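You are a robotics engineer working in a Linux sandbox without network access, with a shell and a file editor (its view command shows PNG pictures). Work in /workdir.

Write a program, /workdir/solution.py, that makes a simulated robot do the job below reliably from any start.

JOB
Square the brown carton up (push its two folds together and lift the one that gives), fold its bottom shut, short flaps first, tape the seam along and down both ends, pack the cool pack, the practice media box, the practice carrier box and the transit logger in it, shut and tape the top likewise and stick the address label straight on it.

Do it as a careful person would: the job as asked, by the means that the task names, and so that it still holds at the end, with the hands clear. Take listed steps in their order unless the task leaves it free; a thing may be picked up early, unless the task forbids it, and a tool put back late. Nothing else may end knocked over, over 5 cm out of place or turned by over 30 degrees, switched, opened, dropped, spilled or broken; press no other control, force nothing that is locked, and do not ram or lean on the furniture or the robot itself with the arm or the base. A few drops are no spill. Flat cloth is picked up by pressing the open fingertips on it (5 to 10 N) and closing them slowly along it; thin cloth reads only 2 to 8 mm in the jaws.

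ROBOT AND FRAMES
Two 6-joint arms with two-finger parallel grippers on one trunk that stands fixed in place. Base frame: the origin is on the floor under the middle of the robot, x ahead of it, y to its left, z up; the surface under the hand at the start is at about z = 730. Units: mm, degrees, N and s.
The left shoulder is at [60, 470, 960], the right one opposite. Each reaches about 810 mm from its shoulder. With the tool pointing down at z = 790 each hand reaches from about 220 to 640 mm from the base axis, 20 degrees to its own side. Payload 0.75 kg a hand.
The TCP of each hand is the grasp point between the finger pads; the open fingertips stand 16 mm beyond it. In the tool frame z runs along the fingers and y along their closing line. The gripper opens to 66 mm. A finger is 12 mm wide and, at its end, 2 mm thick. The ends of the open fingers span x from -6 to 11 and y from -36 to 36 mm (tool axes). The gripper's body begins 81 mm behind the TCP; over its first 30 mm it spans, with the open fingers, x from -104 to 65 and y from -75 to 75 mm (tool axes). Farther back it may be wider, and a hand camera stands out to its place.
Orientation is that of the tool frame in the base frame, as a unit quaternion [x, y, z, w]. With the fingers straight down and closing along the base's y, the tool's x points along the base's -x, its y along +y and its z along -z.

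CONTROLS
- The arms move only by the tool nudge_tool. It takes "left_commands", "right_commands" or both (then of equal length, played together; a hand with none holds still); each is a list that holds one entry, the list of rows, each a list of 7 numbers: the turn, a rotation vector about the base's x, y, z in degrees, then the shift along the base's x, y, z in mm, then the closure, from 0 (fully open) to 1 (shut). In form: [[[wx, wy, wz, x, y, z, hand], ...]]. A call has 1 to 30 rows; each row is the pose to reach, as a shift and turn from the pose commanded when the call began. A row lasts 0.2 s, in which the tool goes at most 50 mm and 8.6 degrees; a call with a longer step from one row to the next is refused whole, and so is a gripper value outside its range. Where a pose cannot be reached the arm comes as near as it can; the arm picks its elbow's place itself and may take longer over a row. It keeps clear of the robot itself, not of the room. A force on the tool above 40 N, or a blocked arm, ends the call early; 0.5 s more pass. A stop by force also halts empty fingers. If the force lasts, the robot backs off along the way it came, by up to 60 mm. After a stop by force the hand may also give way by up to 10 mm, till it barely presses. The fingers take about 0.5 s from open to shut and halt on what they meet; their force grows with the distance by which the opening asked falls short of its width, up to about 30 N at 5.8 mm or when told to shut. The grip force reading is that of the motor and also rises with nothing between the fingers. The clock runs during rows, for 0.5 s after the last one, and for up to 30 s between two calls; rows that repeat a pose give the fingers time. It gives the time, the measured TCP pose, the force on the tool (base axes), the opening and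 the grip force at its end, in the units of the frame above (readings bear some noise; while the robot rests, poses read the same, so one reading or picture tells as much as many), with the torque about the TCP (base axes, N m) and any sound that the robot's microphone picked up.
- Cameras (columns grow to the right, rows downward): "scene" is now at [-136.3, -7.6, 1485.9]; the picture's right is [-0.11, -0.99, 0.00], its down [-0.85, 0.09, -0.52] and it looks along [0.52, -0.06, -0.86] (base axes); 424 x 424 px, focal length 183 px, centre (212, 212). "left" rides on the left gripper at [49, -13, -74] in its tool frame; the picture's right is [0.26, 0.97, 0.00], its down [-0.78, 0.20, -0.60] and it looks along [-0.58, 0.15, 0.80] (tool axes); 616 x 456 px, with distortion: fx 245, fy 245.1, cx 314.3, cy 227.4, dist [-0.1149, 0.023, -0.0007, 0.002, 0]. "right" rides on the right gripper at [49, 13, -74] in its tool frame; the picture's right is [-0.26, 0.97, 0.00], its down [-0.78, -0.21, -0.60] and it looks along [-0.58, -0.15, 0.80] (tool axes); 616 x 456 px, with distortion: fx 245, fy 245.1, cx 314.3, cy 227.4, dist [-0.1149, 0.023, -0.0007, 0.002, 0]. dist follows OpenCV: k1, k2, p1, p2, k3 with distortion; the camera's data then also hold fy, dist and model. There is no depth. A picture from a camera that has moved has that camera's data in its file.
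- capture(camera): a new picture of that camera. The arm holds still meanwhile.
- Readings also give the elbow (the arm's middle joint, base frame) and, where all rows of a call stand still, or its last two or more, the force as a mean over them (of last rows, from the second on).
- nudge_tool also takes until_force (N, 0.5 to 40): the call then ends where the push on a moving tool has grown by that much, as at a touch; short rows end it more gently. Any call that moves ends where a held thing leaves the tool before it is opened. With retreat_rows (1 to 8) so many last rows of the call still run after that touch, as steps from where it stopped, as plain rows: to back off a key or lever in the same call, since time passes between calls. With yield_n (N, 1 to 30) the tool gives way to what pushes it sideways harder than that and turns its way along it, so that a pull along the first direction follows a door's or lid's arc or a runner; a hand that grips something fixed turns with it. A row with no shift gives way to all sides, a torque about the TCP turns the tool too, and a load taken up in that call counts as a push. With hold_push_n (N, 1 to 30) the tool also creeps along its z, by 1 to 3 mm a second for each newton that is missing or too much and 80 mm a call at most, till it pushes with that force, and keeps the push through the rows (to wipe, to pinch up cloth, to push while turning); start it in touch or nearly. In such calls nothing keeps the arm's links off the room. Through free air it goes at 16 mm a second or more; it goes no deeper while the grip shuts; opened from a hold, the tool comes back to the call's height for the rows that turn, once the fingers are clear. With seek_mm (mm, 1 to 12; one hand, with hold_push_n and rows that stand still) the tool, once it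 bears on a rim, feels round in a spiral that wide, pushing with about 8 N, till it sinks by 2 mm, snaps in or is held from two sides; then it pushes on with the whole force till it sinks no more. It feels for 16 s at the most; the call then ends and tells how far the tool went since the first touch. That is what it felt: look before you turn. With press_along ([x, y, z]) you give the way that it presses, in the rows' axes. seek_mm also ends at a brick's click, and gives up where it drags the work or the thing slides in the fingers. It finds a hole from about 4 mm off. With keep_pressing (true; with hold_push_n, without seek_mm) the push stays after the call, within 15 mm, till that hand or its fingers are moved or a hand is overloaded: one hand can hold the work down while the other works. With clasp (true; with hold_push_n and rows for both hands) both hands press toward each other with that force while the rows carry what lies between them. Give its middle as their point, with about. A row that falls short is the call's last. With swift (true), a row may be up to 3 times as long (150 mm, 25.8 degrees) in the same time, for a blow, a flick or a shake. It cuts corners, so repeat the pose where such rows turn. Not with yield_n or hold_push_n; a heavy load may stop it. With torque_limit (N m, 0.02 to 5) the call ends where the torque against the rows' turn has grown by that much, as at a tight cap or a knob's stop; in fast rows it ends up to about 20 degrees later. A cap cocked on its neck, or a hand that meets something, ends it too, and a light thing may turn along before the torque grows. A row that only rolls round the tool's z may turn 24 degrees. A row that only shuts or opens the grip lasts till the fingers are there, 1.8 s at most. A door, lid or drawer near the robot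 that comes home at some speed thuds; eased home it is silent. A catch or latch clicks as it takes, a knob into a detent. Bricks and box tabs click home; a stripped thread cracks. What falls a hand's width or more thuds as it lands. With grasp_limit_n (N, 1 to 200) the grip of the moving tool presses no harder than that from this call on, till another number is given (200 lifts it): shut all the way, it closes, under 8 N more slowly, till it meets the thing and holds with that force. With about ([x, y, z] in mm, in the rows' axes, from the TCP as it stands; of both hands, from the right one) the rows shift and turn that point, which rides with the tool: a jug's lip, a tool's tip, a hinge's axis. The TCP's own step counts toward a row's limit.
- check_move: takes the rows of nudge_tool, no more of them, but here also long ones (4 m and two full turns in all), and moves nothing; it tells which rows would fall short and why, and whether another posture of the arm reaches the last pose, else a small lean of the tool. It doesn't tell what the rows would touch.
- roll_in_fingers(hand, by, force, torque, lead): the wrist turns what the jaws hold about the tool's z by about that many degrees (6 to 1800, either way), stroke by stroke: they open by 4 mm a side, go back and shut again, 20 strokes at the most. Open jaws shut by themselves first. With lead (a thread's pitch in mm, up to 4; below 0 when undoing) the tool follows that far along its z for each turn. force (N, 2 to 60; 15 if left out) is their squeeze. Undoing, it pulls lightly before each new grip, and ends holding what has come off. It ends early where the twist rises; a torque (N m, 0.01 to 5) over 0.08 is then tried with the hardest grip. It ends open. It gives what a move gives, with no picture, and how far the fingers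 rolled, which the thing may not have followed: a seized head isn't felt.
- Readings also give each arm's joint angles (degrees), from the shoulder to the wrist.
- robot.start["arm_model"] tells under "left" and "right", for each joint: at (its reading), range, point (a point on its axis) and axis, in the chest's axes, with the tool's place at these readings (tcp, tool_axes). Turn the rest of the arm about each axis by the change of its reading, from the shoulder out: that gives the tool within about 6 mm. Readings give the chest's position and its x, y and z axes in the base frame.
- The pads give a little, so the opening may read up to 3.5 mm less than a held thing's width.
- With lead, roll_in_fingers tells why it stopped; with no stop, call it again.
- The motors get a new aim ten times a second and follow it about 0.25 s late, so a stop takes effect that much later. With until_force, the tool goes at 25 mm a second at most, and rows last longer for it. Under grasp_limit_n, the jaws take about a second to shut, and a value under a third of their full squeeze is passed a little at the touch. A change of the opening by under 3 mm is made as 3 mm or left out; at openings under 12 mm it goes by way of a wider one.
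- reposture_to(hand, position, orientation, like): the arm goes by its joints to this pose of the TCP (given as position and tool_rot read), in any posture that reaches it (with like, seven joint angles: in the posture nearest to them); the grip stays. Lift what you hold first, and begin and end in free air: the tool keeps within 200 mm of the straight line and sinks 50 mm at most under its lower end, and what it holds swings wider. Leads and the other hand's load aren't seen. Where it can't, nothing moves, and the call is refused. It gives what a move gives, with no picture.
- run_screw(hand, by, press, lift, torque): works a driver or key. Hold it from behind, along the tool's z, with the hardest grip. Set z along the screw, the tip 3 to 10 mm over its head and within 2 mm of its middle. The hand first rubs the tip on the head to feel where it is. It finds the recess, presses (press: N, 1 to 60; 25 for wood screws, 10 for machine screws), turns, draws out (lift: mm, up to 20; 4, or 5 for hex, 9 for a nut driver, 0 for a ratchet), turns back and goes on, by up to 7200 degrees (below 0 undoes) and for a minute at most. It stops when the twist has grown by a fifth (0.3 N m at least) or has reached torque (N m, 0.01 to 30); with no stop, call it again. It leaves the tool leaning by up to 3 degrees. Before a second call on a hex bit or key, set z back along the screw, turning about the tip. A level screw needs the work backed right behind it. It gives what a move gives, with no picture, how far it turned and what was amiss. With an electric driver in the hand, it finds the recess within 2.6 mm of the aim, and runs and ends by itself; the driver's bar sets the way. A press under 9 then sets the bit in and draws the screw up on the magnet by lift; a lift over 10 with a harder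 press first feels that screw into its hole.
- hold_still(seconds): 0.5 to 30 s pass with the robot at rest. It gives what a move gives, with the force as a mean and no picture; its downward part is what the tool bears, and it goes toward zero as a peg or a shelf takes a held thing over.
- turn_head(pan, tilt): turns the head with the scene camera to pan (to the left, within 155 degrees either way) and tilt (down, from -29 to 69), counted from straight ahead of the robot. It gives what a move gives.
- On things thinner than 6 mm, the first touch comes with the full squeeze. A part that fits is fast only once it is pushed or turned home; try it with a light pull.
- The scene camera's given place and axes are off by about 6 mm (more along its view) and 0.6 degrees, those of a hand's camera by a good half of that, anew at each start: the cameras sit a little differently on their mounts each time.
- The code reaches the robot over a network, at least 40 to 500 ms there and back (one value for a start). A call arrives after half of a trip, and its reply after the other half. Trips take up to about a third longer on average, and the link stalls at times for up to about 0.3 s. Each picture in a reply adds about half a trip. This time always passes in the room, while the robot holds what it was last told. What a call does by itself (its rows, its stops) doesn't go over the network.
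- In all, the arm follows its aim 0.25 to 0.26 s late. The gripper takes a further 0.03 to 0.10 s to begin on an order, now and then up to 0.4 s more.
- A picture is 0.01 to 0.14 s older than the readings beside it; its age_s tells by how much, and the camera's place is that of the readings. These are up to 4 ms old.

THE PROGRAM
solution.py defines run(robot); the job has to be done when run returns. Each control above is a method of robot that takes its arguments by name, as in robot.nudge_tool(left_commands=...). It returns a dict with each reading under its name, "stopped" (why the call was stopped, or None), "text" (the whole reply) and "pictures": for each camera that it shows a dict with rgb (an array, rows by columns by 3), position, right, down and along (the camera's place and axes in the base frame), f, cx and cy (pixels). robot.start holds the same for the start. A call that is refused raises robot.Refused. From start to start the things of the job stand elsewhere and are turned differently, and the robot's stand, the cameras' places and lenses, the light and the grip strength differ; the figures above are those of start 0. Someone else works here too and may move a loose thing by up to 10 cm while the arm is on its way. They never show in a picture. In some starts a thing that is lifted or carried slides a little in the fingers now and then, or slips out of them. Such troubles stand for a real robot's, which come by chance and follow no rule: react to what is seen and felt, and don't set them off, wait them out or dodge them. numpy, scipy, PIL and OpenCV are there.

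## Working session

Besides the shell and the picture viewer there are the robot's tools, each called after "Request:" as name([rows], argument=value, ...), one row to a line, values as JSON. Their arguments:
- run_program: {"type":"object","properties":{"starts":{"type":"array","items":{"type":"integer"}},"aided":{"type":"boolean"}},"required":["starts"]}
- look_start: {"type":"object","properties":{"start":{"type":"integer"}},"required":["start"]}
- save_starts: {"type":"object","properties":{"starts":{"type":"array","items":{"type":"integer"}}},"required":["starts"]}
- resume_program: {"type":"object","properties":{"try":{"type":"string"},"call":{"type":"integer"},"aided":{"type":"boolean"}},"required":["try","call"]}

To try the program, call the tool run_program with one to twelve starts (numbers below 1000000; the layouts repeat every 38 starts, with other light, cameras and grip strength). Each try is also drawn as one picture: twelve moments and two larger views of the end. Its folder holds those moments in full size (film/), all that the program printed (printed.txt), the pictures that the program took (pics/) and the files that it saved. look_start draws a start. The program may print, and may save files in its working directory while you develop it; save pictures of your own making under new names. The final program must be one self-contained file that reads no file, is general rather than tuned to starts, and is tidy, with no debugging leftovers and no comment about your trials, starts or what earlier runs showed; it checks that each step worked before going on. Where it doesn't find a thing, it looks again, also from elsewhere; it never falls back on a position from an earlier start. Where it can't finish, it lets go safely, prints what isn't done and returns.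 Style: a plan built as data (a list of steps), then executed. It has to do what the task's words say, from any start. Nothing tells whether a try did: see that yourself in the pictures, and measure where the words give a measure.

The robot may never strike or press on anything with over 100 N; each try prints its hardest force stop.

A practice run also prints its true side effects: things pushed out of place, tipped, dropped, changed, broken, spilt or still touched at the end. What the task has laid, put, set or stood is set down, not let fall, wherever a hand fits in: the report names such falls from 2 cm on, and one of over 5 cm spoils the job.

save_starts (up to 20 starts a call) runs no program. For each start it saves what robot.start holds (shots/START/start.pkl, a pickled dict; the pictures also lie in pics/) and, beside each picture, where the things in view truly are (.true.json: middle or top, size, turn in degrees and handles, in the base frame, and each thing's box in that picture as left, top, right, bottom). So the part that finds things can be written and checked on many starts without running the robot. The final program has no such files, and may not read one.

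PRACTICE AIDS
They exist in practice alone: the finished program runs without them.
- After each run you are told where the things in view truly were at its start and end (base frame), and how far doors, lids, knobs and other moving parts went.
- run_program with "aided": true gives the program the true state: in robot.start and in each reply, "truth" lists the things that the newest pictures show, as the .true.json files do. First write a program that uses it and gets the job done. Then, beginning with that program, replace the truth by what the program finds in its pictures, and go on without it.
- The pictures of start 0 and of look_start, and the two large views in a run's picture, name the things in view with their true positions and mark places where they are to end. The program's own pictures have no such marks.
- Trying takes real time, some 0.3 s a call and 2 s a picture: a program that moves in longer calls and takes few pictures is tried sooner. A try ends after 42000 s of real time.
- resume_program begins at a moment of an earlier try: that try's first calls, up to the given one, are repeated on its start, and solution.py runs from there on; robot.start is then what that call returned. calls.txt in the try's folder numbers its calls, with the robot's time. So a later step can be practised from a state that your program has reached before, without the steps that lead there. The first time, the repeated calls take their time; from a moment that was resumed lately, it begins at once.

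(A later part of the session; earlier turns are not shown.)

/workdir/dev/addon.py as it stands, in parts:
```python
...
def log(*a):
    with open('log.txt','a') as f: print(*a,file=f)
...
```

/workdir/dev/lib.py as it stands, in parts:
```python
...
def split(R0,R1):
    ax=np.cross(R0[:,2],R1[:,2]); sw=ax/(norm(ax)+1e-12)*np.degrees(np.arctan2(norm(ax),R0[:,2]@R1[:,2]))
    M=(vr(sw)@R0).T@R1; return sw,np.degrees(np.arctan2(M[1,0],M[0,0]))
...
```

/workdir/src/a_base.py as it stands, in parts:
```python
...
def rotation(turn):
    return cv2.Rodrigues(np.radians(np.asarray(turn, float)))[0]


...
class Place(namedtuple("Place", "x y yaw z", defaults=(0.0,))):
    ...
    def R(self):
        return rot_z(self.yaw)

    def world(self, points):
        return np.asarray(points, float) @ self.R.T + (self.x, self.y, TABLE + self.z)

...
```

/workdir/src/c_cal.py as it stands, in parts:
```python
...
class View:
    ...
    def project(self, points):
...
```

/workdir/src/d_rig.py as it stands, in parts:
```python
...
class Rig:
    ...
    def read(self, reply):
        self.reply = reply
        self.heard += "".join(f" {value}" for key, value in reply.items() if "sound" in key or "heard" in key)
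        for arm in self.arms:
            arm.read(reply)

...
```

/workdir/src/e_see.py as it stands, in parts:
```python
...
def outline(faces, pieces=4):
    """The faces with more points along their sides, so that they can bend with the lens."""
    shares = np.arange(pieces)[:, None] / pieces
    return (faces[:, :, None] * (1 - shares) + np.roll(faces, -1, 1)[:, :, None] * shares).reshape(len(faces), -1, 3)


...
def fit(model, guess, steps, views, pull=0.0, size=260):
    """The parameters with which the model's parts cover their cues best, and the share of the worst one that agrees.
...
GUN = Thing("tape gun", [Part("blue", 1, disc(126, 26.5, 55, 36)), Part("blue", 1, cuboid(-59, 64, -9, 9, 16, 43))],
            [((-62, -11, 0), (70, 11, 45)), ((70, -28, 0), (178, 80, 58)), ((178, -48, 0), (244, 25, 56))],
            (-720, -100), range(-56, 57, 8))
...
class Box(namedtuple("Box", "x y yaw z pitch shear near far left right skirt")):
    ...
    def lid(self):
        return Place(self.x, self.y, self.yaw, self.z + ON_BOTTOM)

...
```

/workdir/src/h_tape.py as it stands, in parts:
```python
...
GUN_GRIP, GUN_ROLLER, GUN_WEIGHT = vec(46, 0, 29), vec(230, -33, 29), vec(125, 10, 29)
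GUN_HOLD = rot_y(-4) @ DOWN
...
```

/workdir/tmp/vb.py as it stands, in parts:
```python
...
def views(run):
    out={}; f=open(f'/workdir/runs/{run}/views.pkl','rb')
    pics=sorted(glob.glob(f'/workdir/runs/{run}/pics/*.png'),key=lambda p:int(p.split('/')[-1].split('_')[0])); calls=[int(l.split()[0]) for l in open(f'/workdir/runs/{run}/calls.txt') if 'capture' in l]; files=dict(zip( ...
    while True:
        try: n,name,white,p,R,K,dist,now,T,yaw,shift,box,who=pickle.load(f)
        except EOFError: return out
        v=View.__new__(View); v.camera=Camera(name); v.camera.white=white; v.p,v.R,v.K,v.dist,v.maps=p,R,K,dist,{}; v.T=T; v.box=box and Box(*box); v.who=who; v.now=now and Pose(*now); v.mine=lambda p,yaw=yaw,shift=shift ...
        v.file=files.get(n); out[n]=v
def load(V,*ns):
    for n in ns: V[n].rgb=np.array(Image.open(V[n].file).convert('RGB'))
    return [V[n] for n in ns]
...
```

```bash
cd /workdir && cat src/i_label.py; cat dev/addon.py; cat dev/lg.sh
```

```text
# ---------------------------------------------------------------- the label

LABEL_SPOT = vec(-25, 0, 0)  # on the carton's top
PINCH = vec(-46, 22, 0)  # where the fingertips hold the label
HANG = vec(36, -48, 74)  # where they are, from there, when the drooping label's lowest corner touches down
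FEEDER_TOP = 76


def pinching(label, heading, back=0.0, up=0.0, grip=SHUT, pitch=55):
    """The right hand at the label's corner, one finger above it and one below."""
    return label.tip(PINCH + Z * up - rot_z(heading) @ X * back, frame(rot_z(heading) @ rot_y(pitch) @ X, -X), grip=grip)


def pressing(arm, label, x=110, z=70, force=0.0):
    return {arm: label.tip((x, 0, z), rot_z(-115) @ sideways(arm, 52), -Z * force, SHUT)}


def label_spot(box):
    return Place(*box.lid.world(LABEL_SPOT)[:2], box.yaw + 90, box.lid.z)


def see_label(job, guess):
    """The label's place on the carton."""
    def model(*place):
        top = job.box.lid.world(rectangle(-HALF_WIDTH, HALF_WIDTH, -HALF_LENGTH, HALF_LENGTH, 0))
        return [Part("brown", 1, np.vstack([top, Place(*place).world(rectangle(-57, 57, -38, 38, 0))]), 1),
                LABEL.model(*raised(Place(*place), -FEEDER_TOP))[0]]

    views = job.rig.look("scene", job.rig.left)
    for _ in range(2):
        guess, agreement = fit(model, guess, (8, 8, 5, 0), views, pull=4)
    if agreement < 0.6:
        raise Trouble("the address label is not on the carton")
    return Place(*guess)


def take_label(job):
    rig, arm = job.rig, job.rig.right

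    def heading(place):
        def room(angle):
            points = arm.surface(pinching(raised(place, FEEDER_TOP), angle, 40))
            return min(STAND_PLATE.gap(points), 32)

        return max((-85, -95, -105, -115), key=room)

    def hand(place, back, up, grip=closure(31), pitch=55):
        return {arm: pinching(raised(place, FEEDER_TOP), heading(place), back, up, grip, pitch)}

    place = job.approach(LABEL, lambda place: hand(place, -10, 115, OPEN, 62))
    rig.move(hand(place, 38, 45), hand(place, 38, 0), speed=14)
    rig.settle(arm)
    rig.move(hand(place, 0, 0), speed=5)
    rig.settle(arm)
    rig.move(hand(place, 0, 3, SHUT), hold=5)
    rig.move(hand(place, 0, 125, SHUT), speed=7)
    if fit(LABEL.model, place[:3], (3, 3, 3), rig.look("scene", arm), pull=40)[1] > LABEL.likeness:
        raise Trouble("the address label has stayed on its feeder")
    job.held[arm] = LABEL, place, heading(place)
    arm.carried = corners((0, -55, -80), (85, 25, 0)) @ place.R.T @ arm.goal.R + Z * FINGER


def stick_label(job):
    """The right hand lays the label down; the left one holds it there while the right one lets go."""
    rig, (left, right) = job.rig, job.rig.arms

    def laying(up, back=0.0, grip=SHUT):
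        return {right: pinching(aim, heading, back, up, grip)}

    def hanging(share, up=6.0):
        return {right: pinching(aim, heading, up=up).shifted(aim.R @ (HANG * (share ** 2, share ** 2, share)))}

    if right not in job.held:
        take_label(job)
    heading = job.held[right][2]
    for _ in range(3):
        aim = spot = label_spot(job.see_box())
        job.travel({**hanging(1, 45), **pressing(left, spot)}, speed=20, turn=4)
        if label_spot(job.see_box()).distance(spot) < 12:
            break
    rig.move(hanging(1, 22), speed=8)
    rig.settle(right)
    rig.move(*map(hanging, np.linspace(1, 0, 9)), speed=4)
    for _ in range(2):
        askew = see_label(job, spot).yaw - spot.yaw
        if abs(askew) < 2:
            break
        aim = aim._replace(yaw=aim.yaw - askew)
        rig.move(hanging(0.1), hanging(0), speed=4, turn=2)
    rig.move(pressing(left, spot, 25, 25), speed=15)
    rig.move(pressing(left, spot, 25, -2, 9), speed=5, hold=3)
    del job.held[right]
    right.carried = np.zeros((0, 3))
    rig.move(laying(12, 0, 0.75), hold=2)
    rig.move(laying(16, 45, 0.75), speed=4)
    rig.move({**laying(90, 60, 0.75), **pressing(left, spot)}, speed=12)
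    job.park(right)
    see_label(job, label_spot(job.see_box()))


def smooth_label(job):
    """Press the label on all over."""
    rig, (left, right) = job.rig, job.rig.arms

    def hand(label, x, z, force=0.0):
        return {right: label.tip((x, 0, z), rot_z(-90) @ sideways(right, 20), -Z * force, closure(44))}

    box = job.approach(None, lambda box: {**pressing(left, label_spot(box)), **hand(label_spot(box), -90, 50)})
    label = see_label(job, label_spot(box))
    for x in (42, 14, -14, -42):
        rig.move(hand(label, x, 15), speed=20)
        rig.move(hand(label, x, -2, 8), speed=7, hold=2)
        rig.move(hand(label, x, 18), speed=10)
    rig.move(hand(label, -90, 50), speed=15)
    spot = label_spot(job.see_box())
    if abs(see_label(job, spot).yaw - spot.yaw) > 8:
        raise Trouble("the address label sits askew")


# ======== DEV ADD-ON
import pickle,time,sys,base64,zlib
np.set_printoptions(precision=1,suppress=True,linewidth=220,legacy='1.21')
def I(v): return '['+' '.join('%d'%round(x) for x in np.ravel(v))+']'
def log(*a):
    with open('log.txt','a') as f: print(*a,file=f)
def caller():
    f=sys._getframe(2)
    while f.f_code.co_name in('travel','approach','park','<lambda>','wrapped','move','settle','find','see_box','<dictcomp>','<listcomp>'): f=f.f_back
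    return f.f_code.co_name,f.f_lineno
def true_box(T):
    th=[180-t['now'] if 'back' in n else t['now'] for n,t in T.items() if n.endswith('wall')]; th=th[0] if th else 90
    c,s=cos_sin(th); M={'front':vec(0,75*c,-75*s-1.75),'back':vec(0,-75*c,75*s+1.75),'left':vec(0,110+1.75*s,1.75*c),'right':vec(0,-110-1.75*s,-1.75*c)}; A=[];B=[]
    for n,t in T.items():
        w=n.split()
        if n=='brown carton': A.append(M['front']); B.append(t['centre'])
        elif w[-1]=='wall': A.append(M[w[2]]); B.append(t['centre'])
        elif w[-1]=='flap': A.append(M[w[2]]+X*(1 if w[3]=='top' else -1)*(50.75 if w[2] in('front','back') else 47)); B.append(t['pivot'])
    if len(A)<3: return '?'
    A=np.array(A);B=SPY.mine(np.array(B,float)); R=Rotation.align_vectors(B-B.mean(0),A-A.mean(0))[0].as_matrix(); O=B.mean(0)-R@A.mean(0)-Z*TABLE
    fl=' '.join(''.join(w[0] for w in n.split()[2:4])+'%d'%t['now'] for n,t in sorted(T.items(),key=lambda a:a[0].split()[::-1]) if 'flap' in n and abs(t['now'])>2.5)
    yaw=bearing(-R[0,1],R[1,1]); u=rot_z(-yaw)@R[:,0]
    return f"T{I((*O[:2],yaw,O[2]))} p{bearing(-u[2],u[0]):.0f} r{R[2,1]*57.3:.0f} s{th-90:.0f} {fl}"
def true_place(thing,T,raw=False):
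    n={GUN:'blue tape gun',FLAT:'brown carton'}.get(thing,thing.name); t=T.get(n)
    if not t: return None
    p=vec(*(t['handles'][0] if thing is GUN else t['centre'])); yaw=t['yaw']+90*(thing in(LABEL,FLAT))
    return p if raw else vec(*SPY.mine(p)[:2],yaw+SPY.yaw,p[2]-TABLE,t['tilt'])
class Spy:
    def __init__(s,robot): s.r=robot; s.start=robot.start; s.Refused=robot.Refused; s.n=0; s.T={}; s.all={}; s.yaw=0; s.shift=ZERO; s.clock=0
    def mine(s,p): return p@rot_z(s.yaw).T+s.shift
    def __getattr__(s,name):
        def call(**k):
            s.n+=1; o=getattr(s.r,name)(**k)
            if name=='capture': s.T.update({t['name']:t for t in o.get('truth',[])}); s.all.update(s.T)
            else: s.T={}; s.clock=o.get('clock',0)
            if o.get('stopped'): log('  STOP',s.n,o['stopped'][:400])
            for l in o['text'].splitlines():
                if 'short' in l: log('  SHORT',s.n,l[:10],l[50:170])
            return o
        return call
def note(rig,kind):
    fn,line=caller(); job=JOB; F=job.box.rim if job.box and not job.box.pitch and fn not in('pick','take_gun') else job.places.get(FLAT,ROOM) if fn in('buckle','slide_flat','square_up') else ROOM
    heard=rig.heard[HEARD[0]:] if len(rig.heard)>=HEARD[0] else rig.heard; HEARD[0]=len(rig.heard); n=SPY.n; extra=''
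    if fn in WATCH and kind=='m':
        SPY.capture(camera='scene'); extra=true_box(SPY.T)
        for a,h in job.held.items():
            t=true_place(h[0],SPY.T); extra+=' held'+I(t) if t is not None else ''
    if GUNS and job.held.get(rig.right,[0])[0] is GUN and job.box: extra='roller'+I(GUNS[-1].roller())+' '+extra
    log(n,'%.0f'%SPY.clock,kind,f'{fn}:{line}',*[a.name[0]+I(F.local(a.now.tip))+'e'+I((a.now.tip-a.goal.tip)@F.R)+('g%.0f'%a.gap if a.gap<64 else '')+('F'+I(a.wrench[:3]) if norm(a.wrench[:3])>22 else '')+('b'+I(a.bias*10) if abs(a.bias[1:3]).max()>.6 else '') for a in rig.arms],heard.strip(),extra)
def wrap(cls,name,after):
    f=getattr(cls,name)
    def wrapped(s,*a,**k):
        r=f(s,*a,**k); after(s,r,*a); return r
    setattr(cls,name,wrapped)
HEARD=[0]; GUNS=[]; JOB=SPY=None
wrap(Rig,'move',lambda s,r,*a:note(s,'m')); wrap(Rig,'travel',lambda s,r,*a:note(s,'t')); wrap(Rig,'settle',lambda s,r,*a:note(s,'s'))
wrap(Job,'find',lambda s,r,t,*a:log('  find',t.name,I(r[:3]),*['T'+I(p) for p in [true_place(t,SPY.T)] if p is not None]))
wrap(Box,'fitted',lambda s,r,*a:log('  box',I(r[0][:4]),'s%.0f'%r[0].shear,I(r[0][6:10]),'%.2f'%r[1],true_box(SPY.T)))
wrap(HeldGun,'__init__',lambda s,r,*a:GUNS.append(s))
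def gun_truth(s,r,*a):
    t=SPY.T.get('blue tape gun'); out=''
    if t:
        o,c=(GUN_HOLD@s.arm.now.R.T@(SPY.mine(vec(*p))-s.arm.now.p) for p in (t['handles'][0],t['centre'])); w=np.degrees(np.cross(unit((93,17.5,0)),unit(c-o))); out='T'+I((*(o+rotation(w)@vec(46,0,0)),*w[1:]))
    log('  gun',vec(*s.slip),I(GUN_HOLD@s.in_tool(GUN_ROLLER,s.slip)-GUN_ROLLER+GUN_GRIP),out)
wrap(HeldGun,'measure',gun_truth)
_lab=see_label
def see_label(job,g,**k):
    try: r=_lab(job,g,**k); log('  label',I(g.local(r.world(ZERO))),'%.1f'%(r.yaw-g.yaw)); return r
    finally: t=true_place(LABEL,SPY.T); t is None or log('   true',I(g.local(vec(*t[:2],t[3]+TABLE))),'%.1f'%(t[2]-g.yaw),t[4])
_bare=bare_spots
def bare_spots(*a): r=_bare(*a); log('  bare',r); return r
def keep(rig,views,*a):
    with open('views.pkl','ab') as f:
        for k,v in enumerate(views): pickle.dump((SPY.n-len(views)+1+k,v.camera.name,v.camera.white,v.p,v.R,v.K,v.dist,v.camera.arm and tuple(v.camera.arm.now),dict(SPY.T),SPY.yaw,SPY.shift,JOB.box and tuple(JOB.box),caller()),f)
wrap(Rig,'look',keep)
THINGS={t.name:t for t in (*ITEMS,GUN,LABEL,FLAT)}
def flat(o):
    if isinstance(o,Thing): return ('thing',o.name)
    if isinstance(o,Arm): return ('arm',o.name)
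    if isinstance(o,dict): return ('dict',[(flat(k),flat(v)) for k,v in o.items()])
    if isinstance(o,(tuple,list,set)): return (type(o).__name__,[flat(x) for x in o])
    return ('raw',o)
def grow(o):
    k,v=o
    if k=='raw': return v
    if k=='thing': return THINGS[v]
    if k=='arm': return getattr(JOB.rig,v)
    if k=='dict': return {grow(a):grow(b) for a,b in v}
    v=[grow(x) for x in v]; return {'tuple':tuple,'list':list,'set':set}[k](v) if k in('tuple','list','set') else globals()[k](*v)
def holders(): return [JOB,*JOB.rig.arms,*JOB.rig.cameras.values()]
def run(robot):
    global JOB,SPY
    SPY=Spy(robot); JOB=job=Job(SPY); t0=time.time(); first=0
    if STATE:
        name,SPY.n,SPY.yaw,SPY.shift,state=pickle.loads(zlib.decompress(base64.b64decode(STATE))); first=[s.name for s in PLAN].index(FIRST or name)
        for h,d in zip(holders(),state): vars(h).update(grow(d))
    for i,step in list(enumerate(PLAN+[Step('end',None)]))[first:]:
        if i>first:
            job.rig.read(SPY.hold_still(seconds=.5))
            pickle.dump((step.name,SPY.n,SPY.yaw,SPY.shift,[flat({k:v for k,v in vars(h).items() if k!='rig'}) for h in holders()]),open(f'ck{i}.pkl','wb'))
        log('==',i,step.name,'call',SPY.n,'clock %.0f'%SPY.clock,time.strftime('%T'))
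        if i>LAST or not step.action: break
        def action(*a):
            try: return step.action(*a)
            except Trouble as t: log('!!',t); raise
        if not perform(job,step._replace(action=action,tries=min(step.tries,TRIES))): print('GAVE UP at',i); break
        if i==0 and SPY.all:
            P=[(true_place(t,SPY.all,1),p) for t,p in job.places.items()]; A=np.array([a[:2] for a,p in P if a is not None]); B=np.array([p[:2] for a,p in P if a is not None]); a,b=A-A.mean(0),B-B.mean(0)
            SPY.yaw=bearing((a[:,0]*b[:,1]-a[:,1]*b[:,0]).sum(),(a*b).sum()); SPY.shift=vec(*B.mean(0),0)-rot_z(SPY.yaw)@vec(*A.mean(0),0)
            log('frame',SPY.yaw,SPY.shift,*[t.name[-11:]+I(p[:3])+I(p[:2]-true_place(t,SPY.all)[:2]) for t,p in job.places.items() if true_place(t,SPY.all) is not None])
#!/bin/bash
# lg.sh run from-pattern nlines [width] [nth match]
n=$(grep -nE "$2" /workdir/runs/$1/log.txt | sed -n "${5:-1}p" | cut -d: -f1)
tail -n +$n /workdir/runs/$1/log.txt | head -n $3 | python3 -c "
import sys,re
last={}
for l in sys.stdin:
    l=re.sub(r'b\[[^]]*\]','',l.rstrip()); l=re.sub(r' p-?90 r-?0','',l); l=re.sub(r'^(\d+) \d+ (\w) (\w{1,4})\w*:\d*(\d\d\d) ',r'\1\2 \4 ',l)
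    l=re.sub(r' (126|52|53)\]',']',l); l=re.sub(r' [bflr]b90','',l); l=l.replace('rip, ','r').replace('roller','ro'); l=re.sub(r' held\[[^]]*\]','',l) if 'ro[' in l else l
    for h,p in (('l',r' l\[[^]]*\]e\[[^]]*\](g\d+)?(F\[[^]]*\])?'),('r',r' r\[[^]]*\]e\[[^]]*\](g\d+)?(F\[[^]]*\])?'),('T',r' T\[.*')):
        m=re.search(p,l)
        if m:
            k=[int(x) for x in re.findall(r'-?\d+',m.group(0).split('F')[0])]; o=last.get(h,[])
            if len(o)==len(k) and max(abs(a-b) for a,b in zip(o,k))<=1: l=l.replace(m.group(0),'')
            else: last[h]=k
    l=re.sub(' +',' ',l)[:${4:-200}]
    if len(l.split())>2: print(l)
"
```

```bash
cd /workdir && for s in 0 9; do echo "== $s"; grep -n "gun\|!!" runs/095_start$s/log.txt | cut -c1-260 | tail -22; done; echo; grep -n "bare\|gun \|!!" runs/095_start3/log.txt | cut -c1-260 | tail -22
```

```text
== 0
133:  find tape gun [408 -365 6] T[404 -363 6 29 0]
134:193 286 s take_gun:1505 l[382 -52 180]e[-2 0 2]b[1 -6 4 -2 -2 2] r[455 -360 13]e[0 -1 0]g38  
135:194 289 m take_gun:1509 l[382 -52 180]e[-1 0 2]b[1 -6 4 -2 -2 2] r[455 -360 13]e[0 -1 0]g22  
136:  gun [0.  1.5] [1 5 0] T[-4 1 0 0 0]
137:196 292 m take_gun:1516 l[382 -52 180]e[-1 0 2]b[1 -6 4 -2 -2 2] r[457 -360 75]e[2 0 2]g22  roller[155 -310 -86] 
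138:197 295 m take_gun:1517 l[382 -52 180]e[-1 0 2]b[1 -6 4 -2 -2 2] r[455 -360 215]e[1 0 2]g22  roller[154 -308 55] 
140:  gun [0.8 0.8] [0 3 -2] T[-5 -1 -1 0 0]
147:  gun [1.3 0.7] [0 2 -4] T[-4 -1 -2 0 0]
165:  gun [-0.2  0.7] [0 2 1] T[-6 0 1 0 0]
367:519 770 t take_gun:1505 l[388 -49 107]e[-1 1 2]F[-4 6 23] r[455 -359 107]e[1 0 -1]g38  
368:  find tape gun [408 -363 6] T[406 -361 6 29 0]
369:522 772 m take_gun:1505 l[388 -49 107]e[-1 1 2]F[-5 6 23] r[456 -358 55]e[1 0 0]g38  
370:  find tape gun [409 -363 6] T[406 -361 6 29 0]
371:526 774 s take_gun:1505 l[388 -49 107]e[-1 1 2]F[-4 7 24] r[454 -355 55]e[-1 3 0]g38  
372:527 776 m take_gun:1505 l[388 -49 107]e[-1 1 2]F[-4 5 23] r[454 -355 12]e[-2 2 -1]g38  
373:  find tape gun [407 -363 6] T[406 -361 6 29 0]
374:530 777 s take_gun:1505 l[388 -49 107]e[-1 1 2]F[-5 6 22] r[457 -358 13]e[1 -1 0]g38  
375:531 779 m take_gun:1509 l[388 -49 107]e[-1 1 2]F[-4 6 22] r[457 -359 13]e[1 -1 0]g22  
376:  gun [0.4 1.5] [1 5 -1] T[-4 1 0 0 1]
377:533 782 m take_gun:1516 l[388 -49 107]e[-1 1 2]F[-5 6 23] r[460 -359 77]e[4 -1 4]g22  roller[154 -306 -11] 
378:534 786 m take_gun:1517 l[388 -49 107]e[-1 1 2]F[-4 7 22] r[458 -360 217]e[2 -2 4]g22  roller[152 -307 129] 
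380:!! the tape gun has slipped
== 9
9:frame 0.11839356448898221 [ 4.9 -1.1  0. ] flat carton[438 -32 -29][-2 0] tape gun[402 -420 24][1 1] dress label[425 -579 -22][0 -1] cool pack[325 211 277][1 2] e media box[492 406 278][1 1] carrier box[437 211 303][1 -1] nsit logger[635 275 116][-2 0]
143:220 376 t take_gun:1505 l[383 -51 180]e[2 2 2]F[1 0 22] r[445 -400 108]e[0 1 0]g38  
144:  find tape gun [403 -420 23] T[401 -420 24 29 0]
145:223 379 m take_gun:1505 l[383 -51 180]e[2 2 2]F[1 1 22] r[446 -401 55]e[-1 0 0]g38  
146:  find tape gun [403 -419 24] T[401 -420 24 29 0]
147:225 379 s take_gun:1505 l[383 -51 180]e[2 2 2]F[1 1 22] r[446 -401 55]e[-1 0 0]g38  
148:226 382 m take_gun:1505 l[383 -51 180]e[2 1 2] r[446 -402 12]e[-1 -1 -1]g38  
149:  find tape gun [403 -419 24] T[401 -420 24 29 0]
150:229 385 s take_gun:1505 l[383 -51 180]e[2 1 2] r[446 -401 12]e[0 -1 -1]g38  
151:230 387 m take_gun:1509 l[383 -51 180]e[2 1 2]F[1 0 22] r[447 -401 13]e[0 -1 0]g22  
152:  gun [ 0.9 -0.3] [0 -1 -3] T[-3 1 0 0 1]
153:232 391 m take_gun:1516 l[383 -51 180]e[2 1 2] r[449 -401 77]e[3 -1 4]g22  roller[163 -291 -87] 
154:233 394 m take_gun:1517 l[383 -51 180]e[2 1 2]F[1 1 22] r[448 -401 217]e[2 0 4]g22  roller[162 -291 52] 
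156:!! the tape gun has slipped

144:  find tape gun [354 -426 10] T[352 -427 9 29 0]
146:  find tape gun [352 -426 10] T[352 -427 9 29 0]
149:  find tape gun [351 -426 10] T[352 -427 9 29 0]
152:  gun [-0.2  0.6] [0 2 1] T[1 -2 0 -1 0]
156:  gun [2.6 0.6] [0 2 -8] T[2 0 -1 2 0]
163:  gun [2.6 1.1] [0 3 -8] T[2 1 -1 2 1]
181:  gun [0.7 0.9] [1 3 -2] T[3 0 0 1 0]
202:  bare [(102, 0), (113.5, -12)]
203:!! the tape has gaps
```

```bash
cd /workdir && cat tmp/vb.py; sed -n 378,382p runs/095_start0/log.txt | cut -c1-220; sed -n 154,158p runs/095_start9/log.txt | cut -c1-220; ls runs/095_start0/pics | tail -8;  ls runs/095_start9/pics | tail -8
```

```text
import glob,pickle,sys
from PIL import Image
for f in sorted(glob.glob('/workdir/src/[a-z]_*.py')): exec(compile(open(f).read(),f,'exec'))
np.set_printoptions(precision=1,suppress=True,linewidth=200)
def I(v): return '['+' '.join('%d'%round(x) for x in np.ravel(v))+']'
def views(run):
    out={}; f=open(f'/workdir/runs/{run}/views.pkl','rb')
    pics=sorted(glob.glob(f'/workdir/runs/{run}/pics/*.png'),key=lambda p:int(p.split('/')[-1].split('_')[0])); calls=[int(l.split()[0]) for l in open(f'/workdir/runs/{run}/calls.txt') if 'capture' in l]; files=dict(zip(calls[::-1],pics[::-1]))
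    while True:
        try: n,name,white,p,R,K,dist,now,T,yaw,shift,box,who=pickle.load(f)
        except EOFError: return out
        v=View.__new__(View); v.camera=Camera(name); v.camera.white=white; v.p,v.R,v.K,v.dist,v.maps=p,R,K,dist,{}; v.T=T; v.box=box and Box(*box); v.who=who; v.now=now and Pose(*now); v.mine=lambda p,yaw=yaw,shift=shift:np.asarray(p,float)@rot_z(yaw).T+shift
        v.file=files.get(n); out[n]=v
def load(V,*ns):
    for n in ns: V[n].rgb=np.array(Image.open(V[n].file).convert('RGB'))
    return [V[n] for n in ns]
def draw(vs,faces,out='/workdir/tmp/m.png',scale=1):
    ims=[]
    for v in vs:
        im=v.rgb.copy()
        for F,col in zip(faces,[(255,0,0),(0,255,0),(0,0,255)]):
            for face in outline(F,8): cv2.polylines(im,[(v.project(face)*16).astype(np.int32)],True,col,1,cv2.LINE_AA,4)
        if v.camera.name!='scene': im=im[::-1,::-1]
        ims.append(np.pad(im,((0,456-len(im)),(0,0),(0,0))))
    Image.fromarray(cv2.resize(np.hstack(ims),None,fx=scale,fy=scale,interpolation=cv2.INTER_AREA)).save(out)
534 786 m take_gun:1517 l[388 -49 107]e[-1 1 2]F[-4 7 22] r[458 -360 217]e[2 -2 4]g22  roller[152 -307 129] 
537 800 t tape_seam:1561 l[-2 72 3]e[-1 1 2]F[-4 6 21] r[15 -183 246]e[0 -1 7]g22  roller[4 -145 62] 
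!! the tape gun has slipped
539 801 m let_go:1757 l[-1 69 12]e[1 -3 9] r[14 -184 253]e[-1 -1 7]g22  roller[50 -145 76] 
540 803 m let_go:1758 l[-2 83 31]e[-1 0 -2] r[-9 -185 261]e[0 -1 6]g22  roller[25 -145 85] 
233 394 m take_gun:1517 l[383 -51 180]e[2 1 2]F[1 1 22] r[448 -401 217]e[2 0 4]g22  roller[162 -291 52] 
235 406 t tape_seam:1561 l[-1 69 4]e[2 1 2] r[14 -188 243]e[1 1 6]g22  roller[2 -144 61] 
!! the tape gun has slipped
237 408 m let_go:1757 l[1 67 16]e[2 -2 12] r[14 -188 248]e[0 0 5]g22  roller[110 -151 103] 
238 410 m let_go:1758 l[2 82 35]e[1 1 1] r[-10 -186 257]e[1 2 5]g22  roller[87 -148 113] 
571_scene.json
571_scene.png
575_scene.json
575_scene.png
577_scene.json
577_scene.png
579_scene.json
579_scene.png
265_scene.json
265_scene.png
268_scene.json
268_scene.png
270_scene.json
270_scene.png
272_scene.json
272_scene.png
```

```bash
cd /workdir && cat > tmp/h1.py <<'E'
exec(open('/workdir/tmp/vb.py').read())
ims=[]
for run in ('095_start0','095_start9','095_start3'):
    V=views(run)
    for n,v in V.items():
        if v.who[0]=='measure':
            load(V,n)
            hub=GUN.parts[0]
            def model(*slip):
                return [hub._replace(faces=((hub.faces-GUN_GRIP)@rotation((0,*slip)).T@GUN_HOLD)@v.now.R.T+v.now.p)]
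            r,a=fit(model,(0,0),(3,1),[v],pull=2,size=400)
            print(run,n,r,'%.2f'%a)
            if (run,n) in (('095_start0',538),('095_start9',236),('095_start0',200),('095_start9',231)):
                im=v.rgb.copy()
                for face in outline(model(*r)[0].faces,8): cv2.polylines(im,[(v.project(face)*16).astype(np.int32)],True,(255,0,0),1,cv2.LINE_AA,4)
                ims.append(im[::-1,::-1])
Image.fromarray(np.hstack(ims[:3])).save('/workdir/tmp/m.png')
E
python3 tmp/h1.py
```

```text
095_start0 195 [0.  3.2] 0.78
095_start0 201 [1.1 0. ] 0.83
095_start0 209 [1.1 0. ] 0.71
095_start0 228 [0. 0.] 0.92
095_start0 532 [0.4 2. ] 0.84
095_start0 538 [13.9 16. ] 0.03
095_start9 231 [ 0.9 -0.3] 0.91
095_start9 236 [37.3  3.5] 0.00
095_start3 225 [-0.2  0.6] 0.92
095_start3 230 [2.2 0. ] 0.84
095_start3 238 [2.2 0.8] 0.84
095_start3 257 [0.6 0. ] 0.92
```

View /workdir/tmp/m.png

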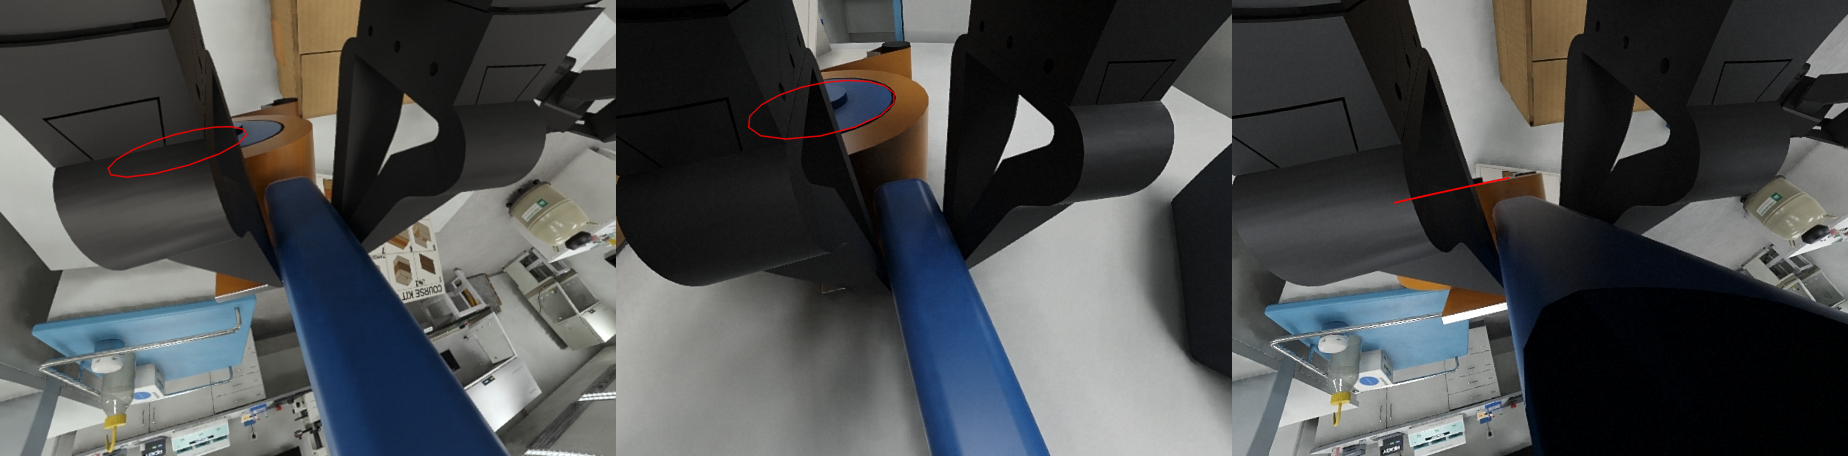

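```bash
cd /workdir && dev/lg.sh 095_start3 "take_gun:1517" 52 170; cat tmp/e3.py; ls runs/095_start3; grep -o "grip_force[^,]*" runs/095_start3/calls.txt | head -3
```

```text
227m 517 l[390 -53 179]e[1 0 1] r[397 -419 216]e[-2 0 3]g22 ro[82 -340 54]
229t 561 l[-1 65 2]e[1 0 1] r[14 -186 246]e[-2 0 8]g22 ro[2 -144 63]
 gun [2.6 0.6] [0 2 -8] T[2 0 -1 2 0]
 box [411 -121 17] s-2 [90 90 90 90] 0.99 T[409 -118 16] s-2
233m 565 l[0 71 2]e[1 0 1] r[7 -182 138]e[-1 0 7]g22 ro[4 -140 -45]
234s 566 r[7 -183 130]e[0 0 -1]g22 ro[0 -141 -53]
235m 567 r[8 -155 131]e[0 9 0]g22 ro[0 -119 -53]
236m 568 r[5 -153 174]e[-2 11 -3]g22 rrip ro[-4 -115 -9]
237m 569 r[7 -140 208]e[0 1 0]g22 ro[0 -99 26]
 gun [2.6 1.1] [0 3 -8] T[2 1 -1 2 1]
239m 571 ro[1 -100 25]
240s 572 ro[1 -100 25]
241m 573 r[7 -142 200]e[0 -2 5]g22 rip ro[3 -98 18]
242m 494 r[6 -136 199]e[-2 3 -2]g22 ro[-4 -91 18]
243m 494 r[8 -94 201]e[1 1 -1]g22 rrip ro[1 -58 18]
244m 494 r[8 -38 205]e[1 0 1]g22 rrip ro[0 -27 18]
245m 576 l[1 70 47]e[1 0 0] ro[0 -27 19]
246m 577 l[59 93 40]e[-1 1 3]g0 ro[0 -27 19]
247s 578 l[61 91 37]e[1 -1 0]g0 ro[0 -26 19]
248m 579 l[59 92 4]e[-1 0 2]g0F[3 1 24] ro[0 -26 18]
 box [406 -118 16] s-2 [90 90 90 90] 0.98 T[409 -118 16] s-2
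251m 494 l[61 89 4]e[-1 0 2]g0F[2 0 23] r[9 -36 205]e[1 2 0]g22 ro[1 -22 18]
252m 494 r[7 24 206]e[0 2 0]g22 rrip ro[0 14 19]
253m 494 r[7 82 204]e[-1 3 -1]g22 rrip ro[-1 54 18]
254m 494 r[6 139 195]e[-1 4 -5]g22 rip ro[-2 80 17]
255m 494 r[5 187 181]e[-3 4 -9]g22 rip ro[-4 104 13]
256m 582 r[5 273 135]e[-2 2 6]g22 ro[-1 139 4]
 gun [0.7 0.9] [1 3 -2] T[3 0 0 1 0]
258m 584 r[12 272 133]e[-2 3 6]g22 ro[0 139 1]
259s 585 r[13 269 127]e[-1 1 0]g22 ro[0 134 -3]
260m 586 r[20 246 117]e[6 -8 -10]g23 snap, rip ro[2 111 -11]
261m 588 r[21 244 104]e[7 -11 -5]g23 rip ro[3 110 -26]
262m 588 r[21 244 83]e[7 -11 -6]g24 ro[3 110 -46]
263m 588 r[22 244 62]e[8 -11 -5]g24 ro[3 109 -67]
264m 590 l[59 87 4]e[-3 -2 3]g0F[2 -2 23] r[10 220 95]e[-3 3 -3]g24 ro[-1 118 -62]
265m 590 r[7 204 112]e[-6 6 3]g24 ro[-1 123 -58]
266m 590 r[5 188 123]e[-8 8 7]g24 ro[-3 128 -54]
268m 591 r[13 -186 238]e[-1 -1 -5]g22 snap ro[-2 -149 54]
269m 592 l[58 91 47]e[-2 -1 -5]g0 ro[-2 -147]
271t 523 l[58 91 49]e[-2 -1 -3]g0 r[-89 -285 4]e[1 1 -2]g22 ro[90 -334 17]
272m 043 r[-88 -287 -151]e[1 0 -2]g22 ro[90 -337 -137] T[411 -121 17] s-2
275s 044 r[-90 -286 -150]e[0 1 0]g22 ro[89 -335 -139]
276m 045 r[-84 -287 -160]e[6 -1 4]g22 ro[95 -337 -144]
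278m 048 r[-93 -286 -165]e[-3 0 -2]g38 
280m 049 r[-91 -286 -89]e[-1 0 0]g38 
282t 314 l[-1 184 57]e[-1 -1 0] r[-2 -187 59]e[-2 -2 2]
 box [410 -118 18] s-2 [90 90 90 93] 0.98
 box [410 -118 18] s-2 [39 33 90 93] 0.97
 bare [(102, 0), (113.5, -12)]
!! the tape has gaps
286m 757 l[-3 186 55]e[-2 1 -2] r[-12 -185 60]e[-1 0 2]
287m 758 l[-2 210 70]e[-3 0 1] r[-13 -211 71]e[-2 -1 0]
exec(open('/workdir/tmp/vb.py').read())
V=views(sys.argv[1]); ns=[n for n,v in V.items() if v.who[0] in sys.argv[2].split(',') and v.camera.name!='scene']; ns=eval('ns['+(sys.argv[3] if len(sys.argv)>3 else ':')+']'); ims=[]
for n in ns:
    im=cv2.resize(load(V,n)[0].rgb[::-1,::-1],(400,296),interpolation=cv2.INTER_AREA); cv2.putText(im,f'{n} {V[n].camera.name}',(4,16),0,.55,(255,0,0),2); ims.append(im)
ims+=[ims[0]*0]*(-len(ims)%4); Image.fromarray(np.vstack([np.hstack(ims[i:i+4]) for i in range(0,len(ims),4)])).save('/workdir/tmp/m.png')
calls.txt
ck1.pkl
ck2.pkl
ck3.pkl
ck4.pkl
ck5.pkl
ck6.pkl
film
film.png
log.txt
pics
printed.txt
solution.py
views.pkl
```

```bash
cd /workdir && cat > tmp/h2.py <<'E'
exec(open('/workdir/tmp/vb.py').read())
rows=[]
for run in sys.argv[1:]:
    V=views(run); L=open(f'/workdir/runs/{run}/log.txt').read().splitlines()
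    for i,l in enumerate(L):
        if l.startswith('  bare'):
            n=[int(x.split()[0]) for x in L[:i] if x[0].isdigit()][-1]
            s,a,b=load(V,n+1,n+2,n+3); ims=[]
            for v,c,h in ((s,(0,0,0),50),(a,(0,113,-10),120),(b,(0,-113,-10),120)):
                x,y=v.project(s.box.lid.world([c]))[0]; im=cv2.warpAffine(v.rgb,np.float32([[180/h,0,180-x*180/h],[0,180/h,180-y*180/h]]),(360,360),flags=cv2.INTER_CUBIC)
                ims.append(im)
            rows.append(np.hstack(ims))
Image.fromarray(np.vstack(rows)).save('/workdir/tmp/m.png')
E
python3 tmp/h2.py 095_start3 095_start0
```

```text
(no output)
```

View /workdir/tmp/m.png

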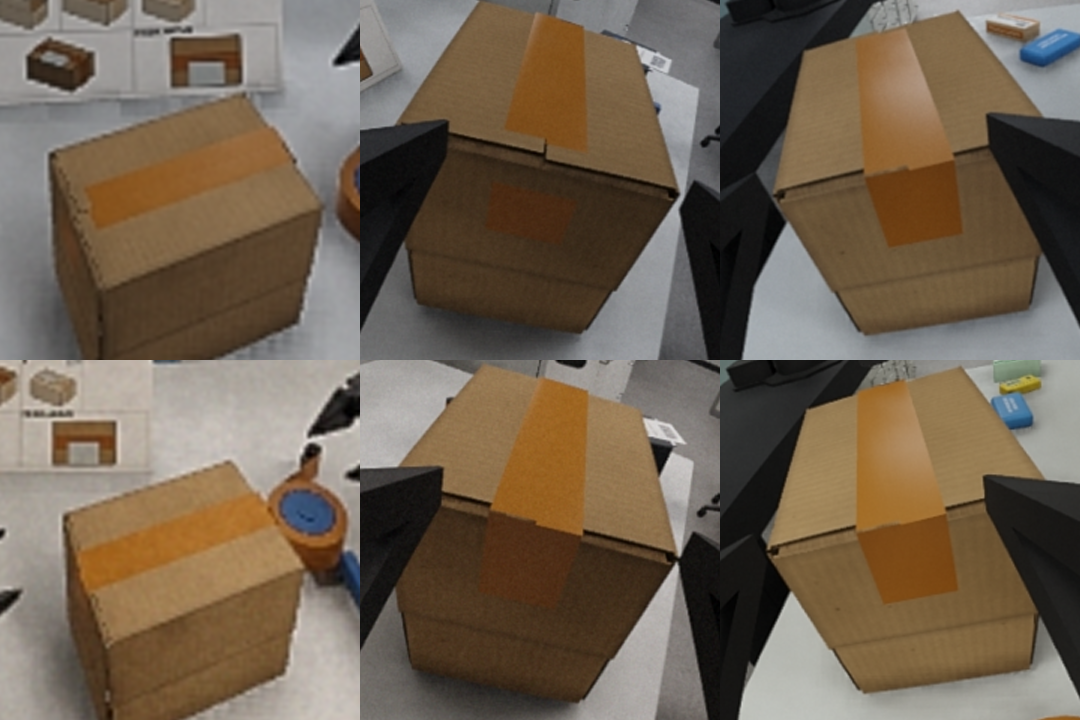

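```bash
cd /workdir && dev/lg.sh 095_start0 "take_gun:1517" 40 170 | cut -c1-130; grep -l "  bare" runs/*/log.txt; for r in $(grep -l "  bare" runs/09[0-4]*/log.txt); do echo $r; grep -B22 "  bare" $r | grep -o "tape_seam:.*\|roll:.*\|bare.*" | sed 's/ l\[.* r\[[^]]*\]//; s/b\[[^]]*\]//' | cut -c1-100; done
```

```text
197m 517 l[382 -52 180]e[-1 0 2] r[455 -360 215]e[1 0 2]g22 ro[154 -308 55]
200t 561 l[-4 70 4]e[-1 1 2] r[15 -182 246]e[-1 1 7]g22 ro[3 -143 62]
 gun [0.8 0.8] [0 3 -2] T[-5 -1 -1 0 0]
 box [407 -118 16] s-2 [90 90 90 90] 0.99 T[407 -117 16] s-1
204m 565 r[14 -180 135]e[1 2 4]g22 ro[3 -138 -48]
205s 566 r[14 -181 130]e[0 0 -1]g22 ro[-1 -143 -54]
206m 567 r[12 -157 132]e[-1 7 1]g22 ro[-2 -122 -52]
207m 568 r[11 -154 176]e[-2 9 -1]g22 rrip ro[-4 -117 -8]
208m 569 r[13 -143 208]e[0 -2 -2]g22 ro[-1 -103 24]
 gun [1.3 0.7] [0 2 -4] T[-4 -1 -2 0 0]
210m 571 r[12 -143 207]e[0 -2 0]g22 ro[1 -102 24]
210s 572 ro[1 -102 24]
211m 573 r[13 -142 195]e[1 -1 0]g22 rip ro[2 -100 13]
212m 494 r[13 -143 195]e[1 -3 -1]g22 ro[2 -99 12]
213m 494 r[14 -97 197]e[2 -1 -1]g22 rrip ro[2 -62 12]
214m 494 r[13 -41 200]e[2 -1 0]g22 rrip ro[3 -28 13]
215m 576 l[0 71 47]e[0 1 0] ro[3 -27 13]
216m 577 l[60 93 41]e[0 1 5]g0 ro[3 -27 13]
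217s 578 l[60 92 37]e[0 0 1]g0 ro[3 -27 13]
218m 579 l[60 91 5]e[0 -1 3]g0F[1 1 25] ro[3 -27 13]
 box [403 -120 17] s-2 [90 90 90 90] 0.99 T[407 -117 16] s-1 bt2
221m 494 l[65 92 5]e[0 -1 3]g0F[0 3 24] r[12 -40 199]e[0 -2 -1]g22 ro[0 -24 12]
222m 494 r[15 21 200]e[3 0 0]g22 rrip ro[4 13 13]
223m 494 r[15 77 198]e[3 0 -1]g22 rrip ro[4 51 12]
224m 494 r[14 134 190]e[2 0 -4]g22 rip ro[2 77 11]
225m 494 r[14 182 179]e[3 0 -6]g22 rrip ro[2 101 10]
227m 582 r[15 268 137]e[3 -2 8]g22 ro[6 136 5]
 gun [-0.2 0.7] [0 2 1] T[-6 0 1 0 0]
229m 584 r[21 266 135]e[5 -2 7]g22 ro[7 133 3]
231s 585 r[16 267]e[0 -1 -1]g22 ro[-1 132 -3]
232m 586 r[24 245 120]e[7 -9 -8]g23 rip ro[2 110 -9]
233m 588 r[25 244 106]e[8 -11 -4]g23 ro[3 110 -25]
234m 588 r[24 243 86]e[8 -11 -4]g23 rip ro[3 110 -45]
235m 588 r[24 243 63]e[7 -12 -4]g23 ro[2 109 -67]
236m 590 r[15 217 98]e[-1 0 -1]g23 ro[0 115 -60]
237m 590 r[13 200 113]e[-3 3 4]g23 ro[0 121 -57]
238m 590 r[12 183 124]e[-5 4 7]g24 ro[0 126 -54]
240m 591 r[17 -187 243]e[0 -1 0]g22 snap ro[1 -149 59]
241m 592 l[58 92 48]e[-2 0 -4]g0 ro[0 -149 59]
243t 523 r[-18 -242 8]e[1 2 2]g22 ro[157 -306 24]
runs/095_start0/log.txt
runs/095_start3/log.txt
```

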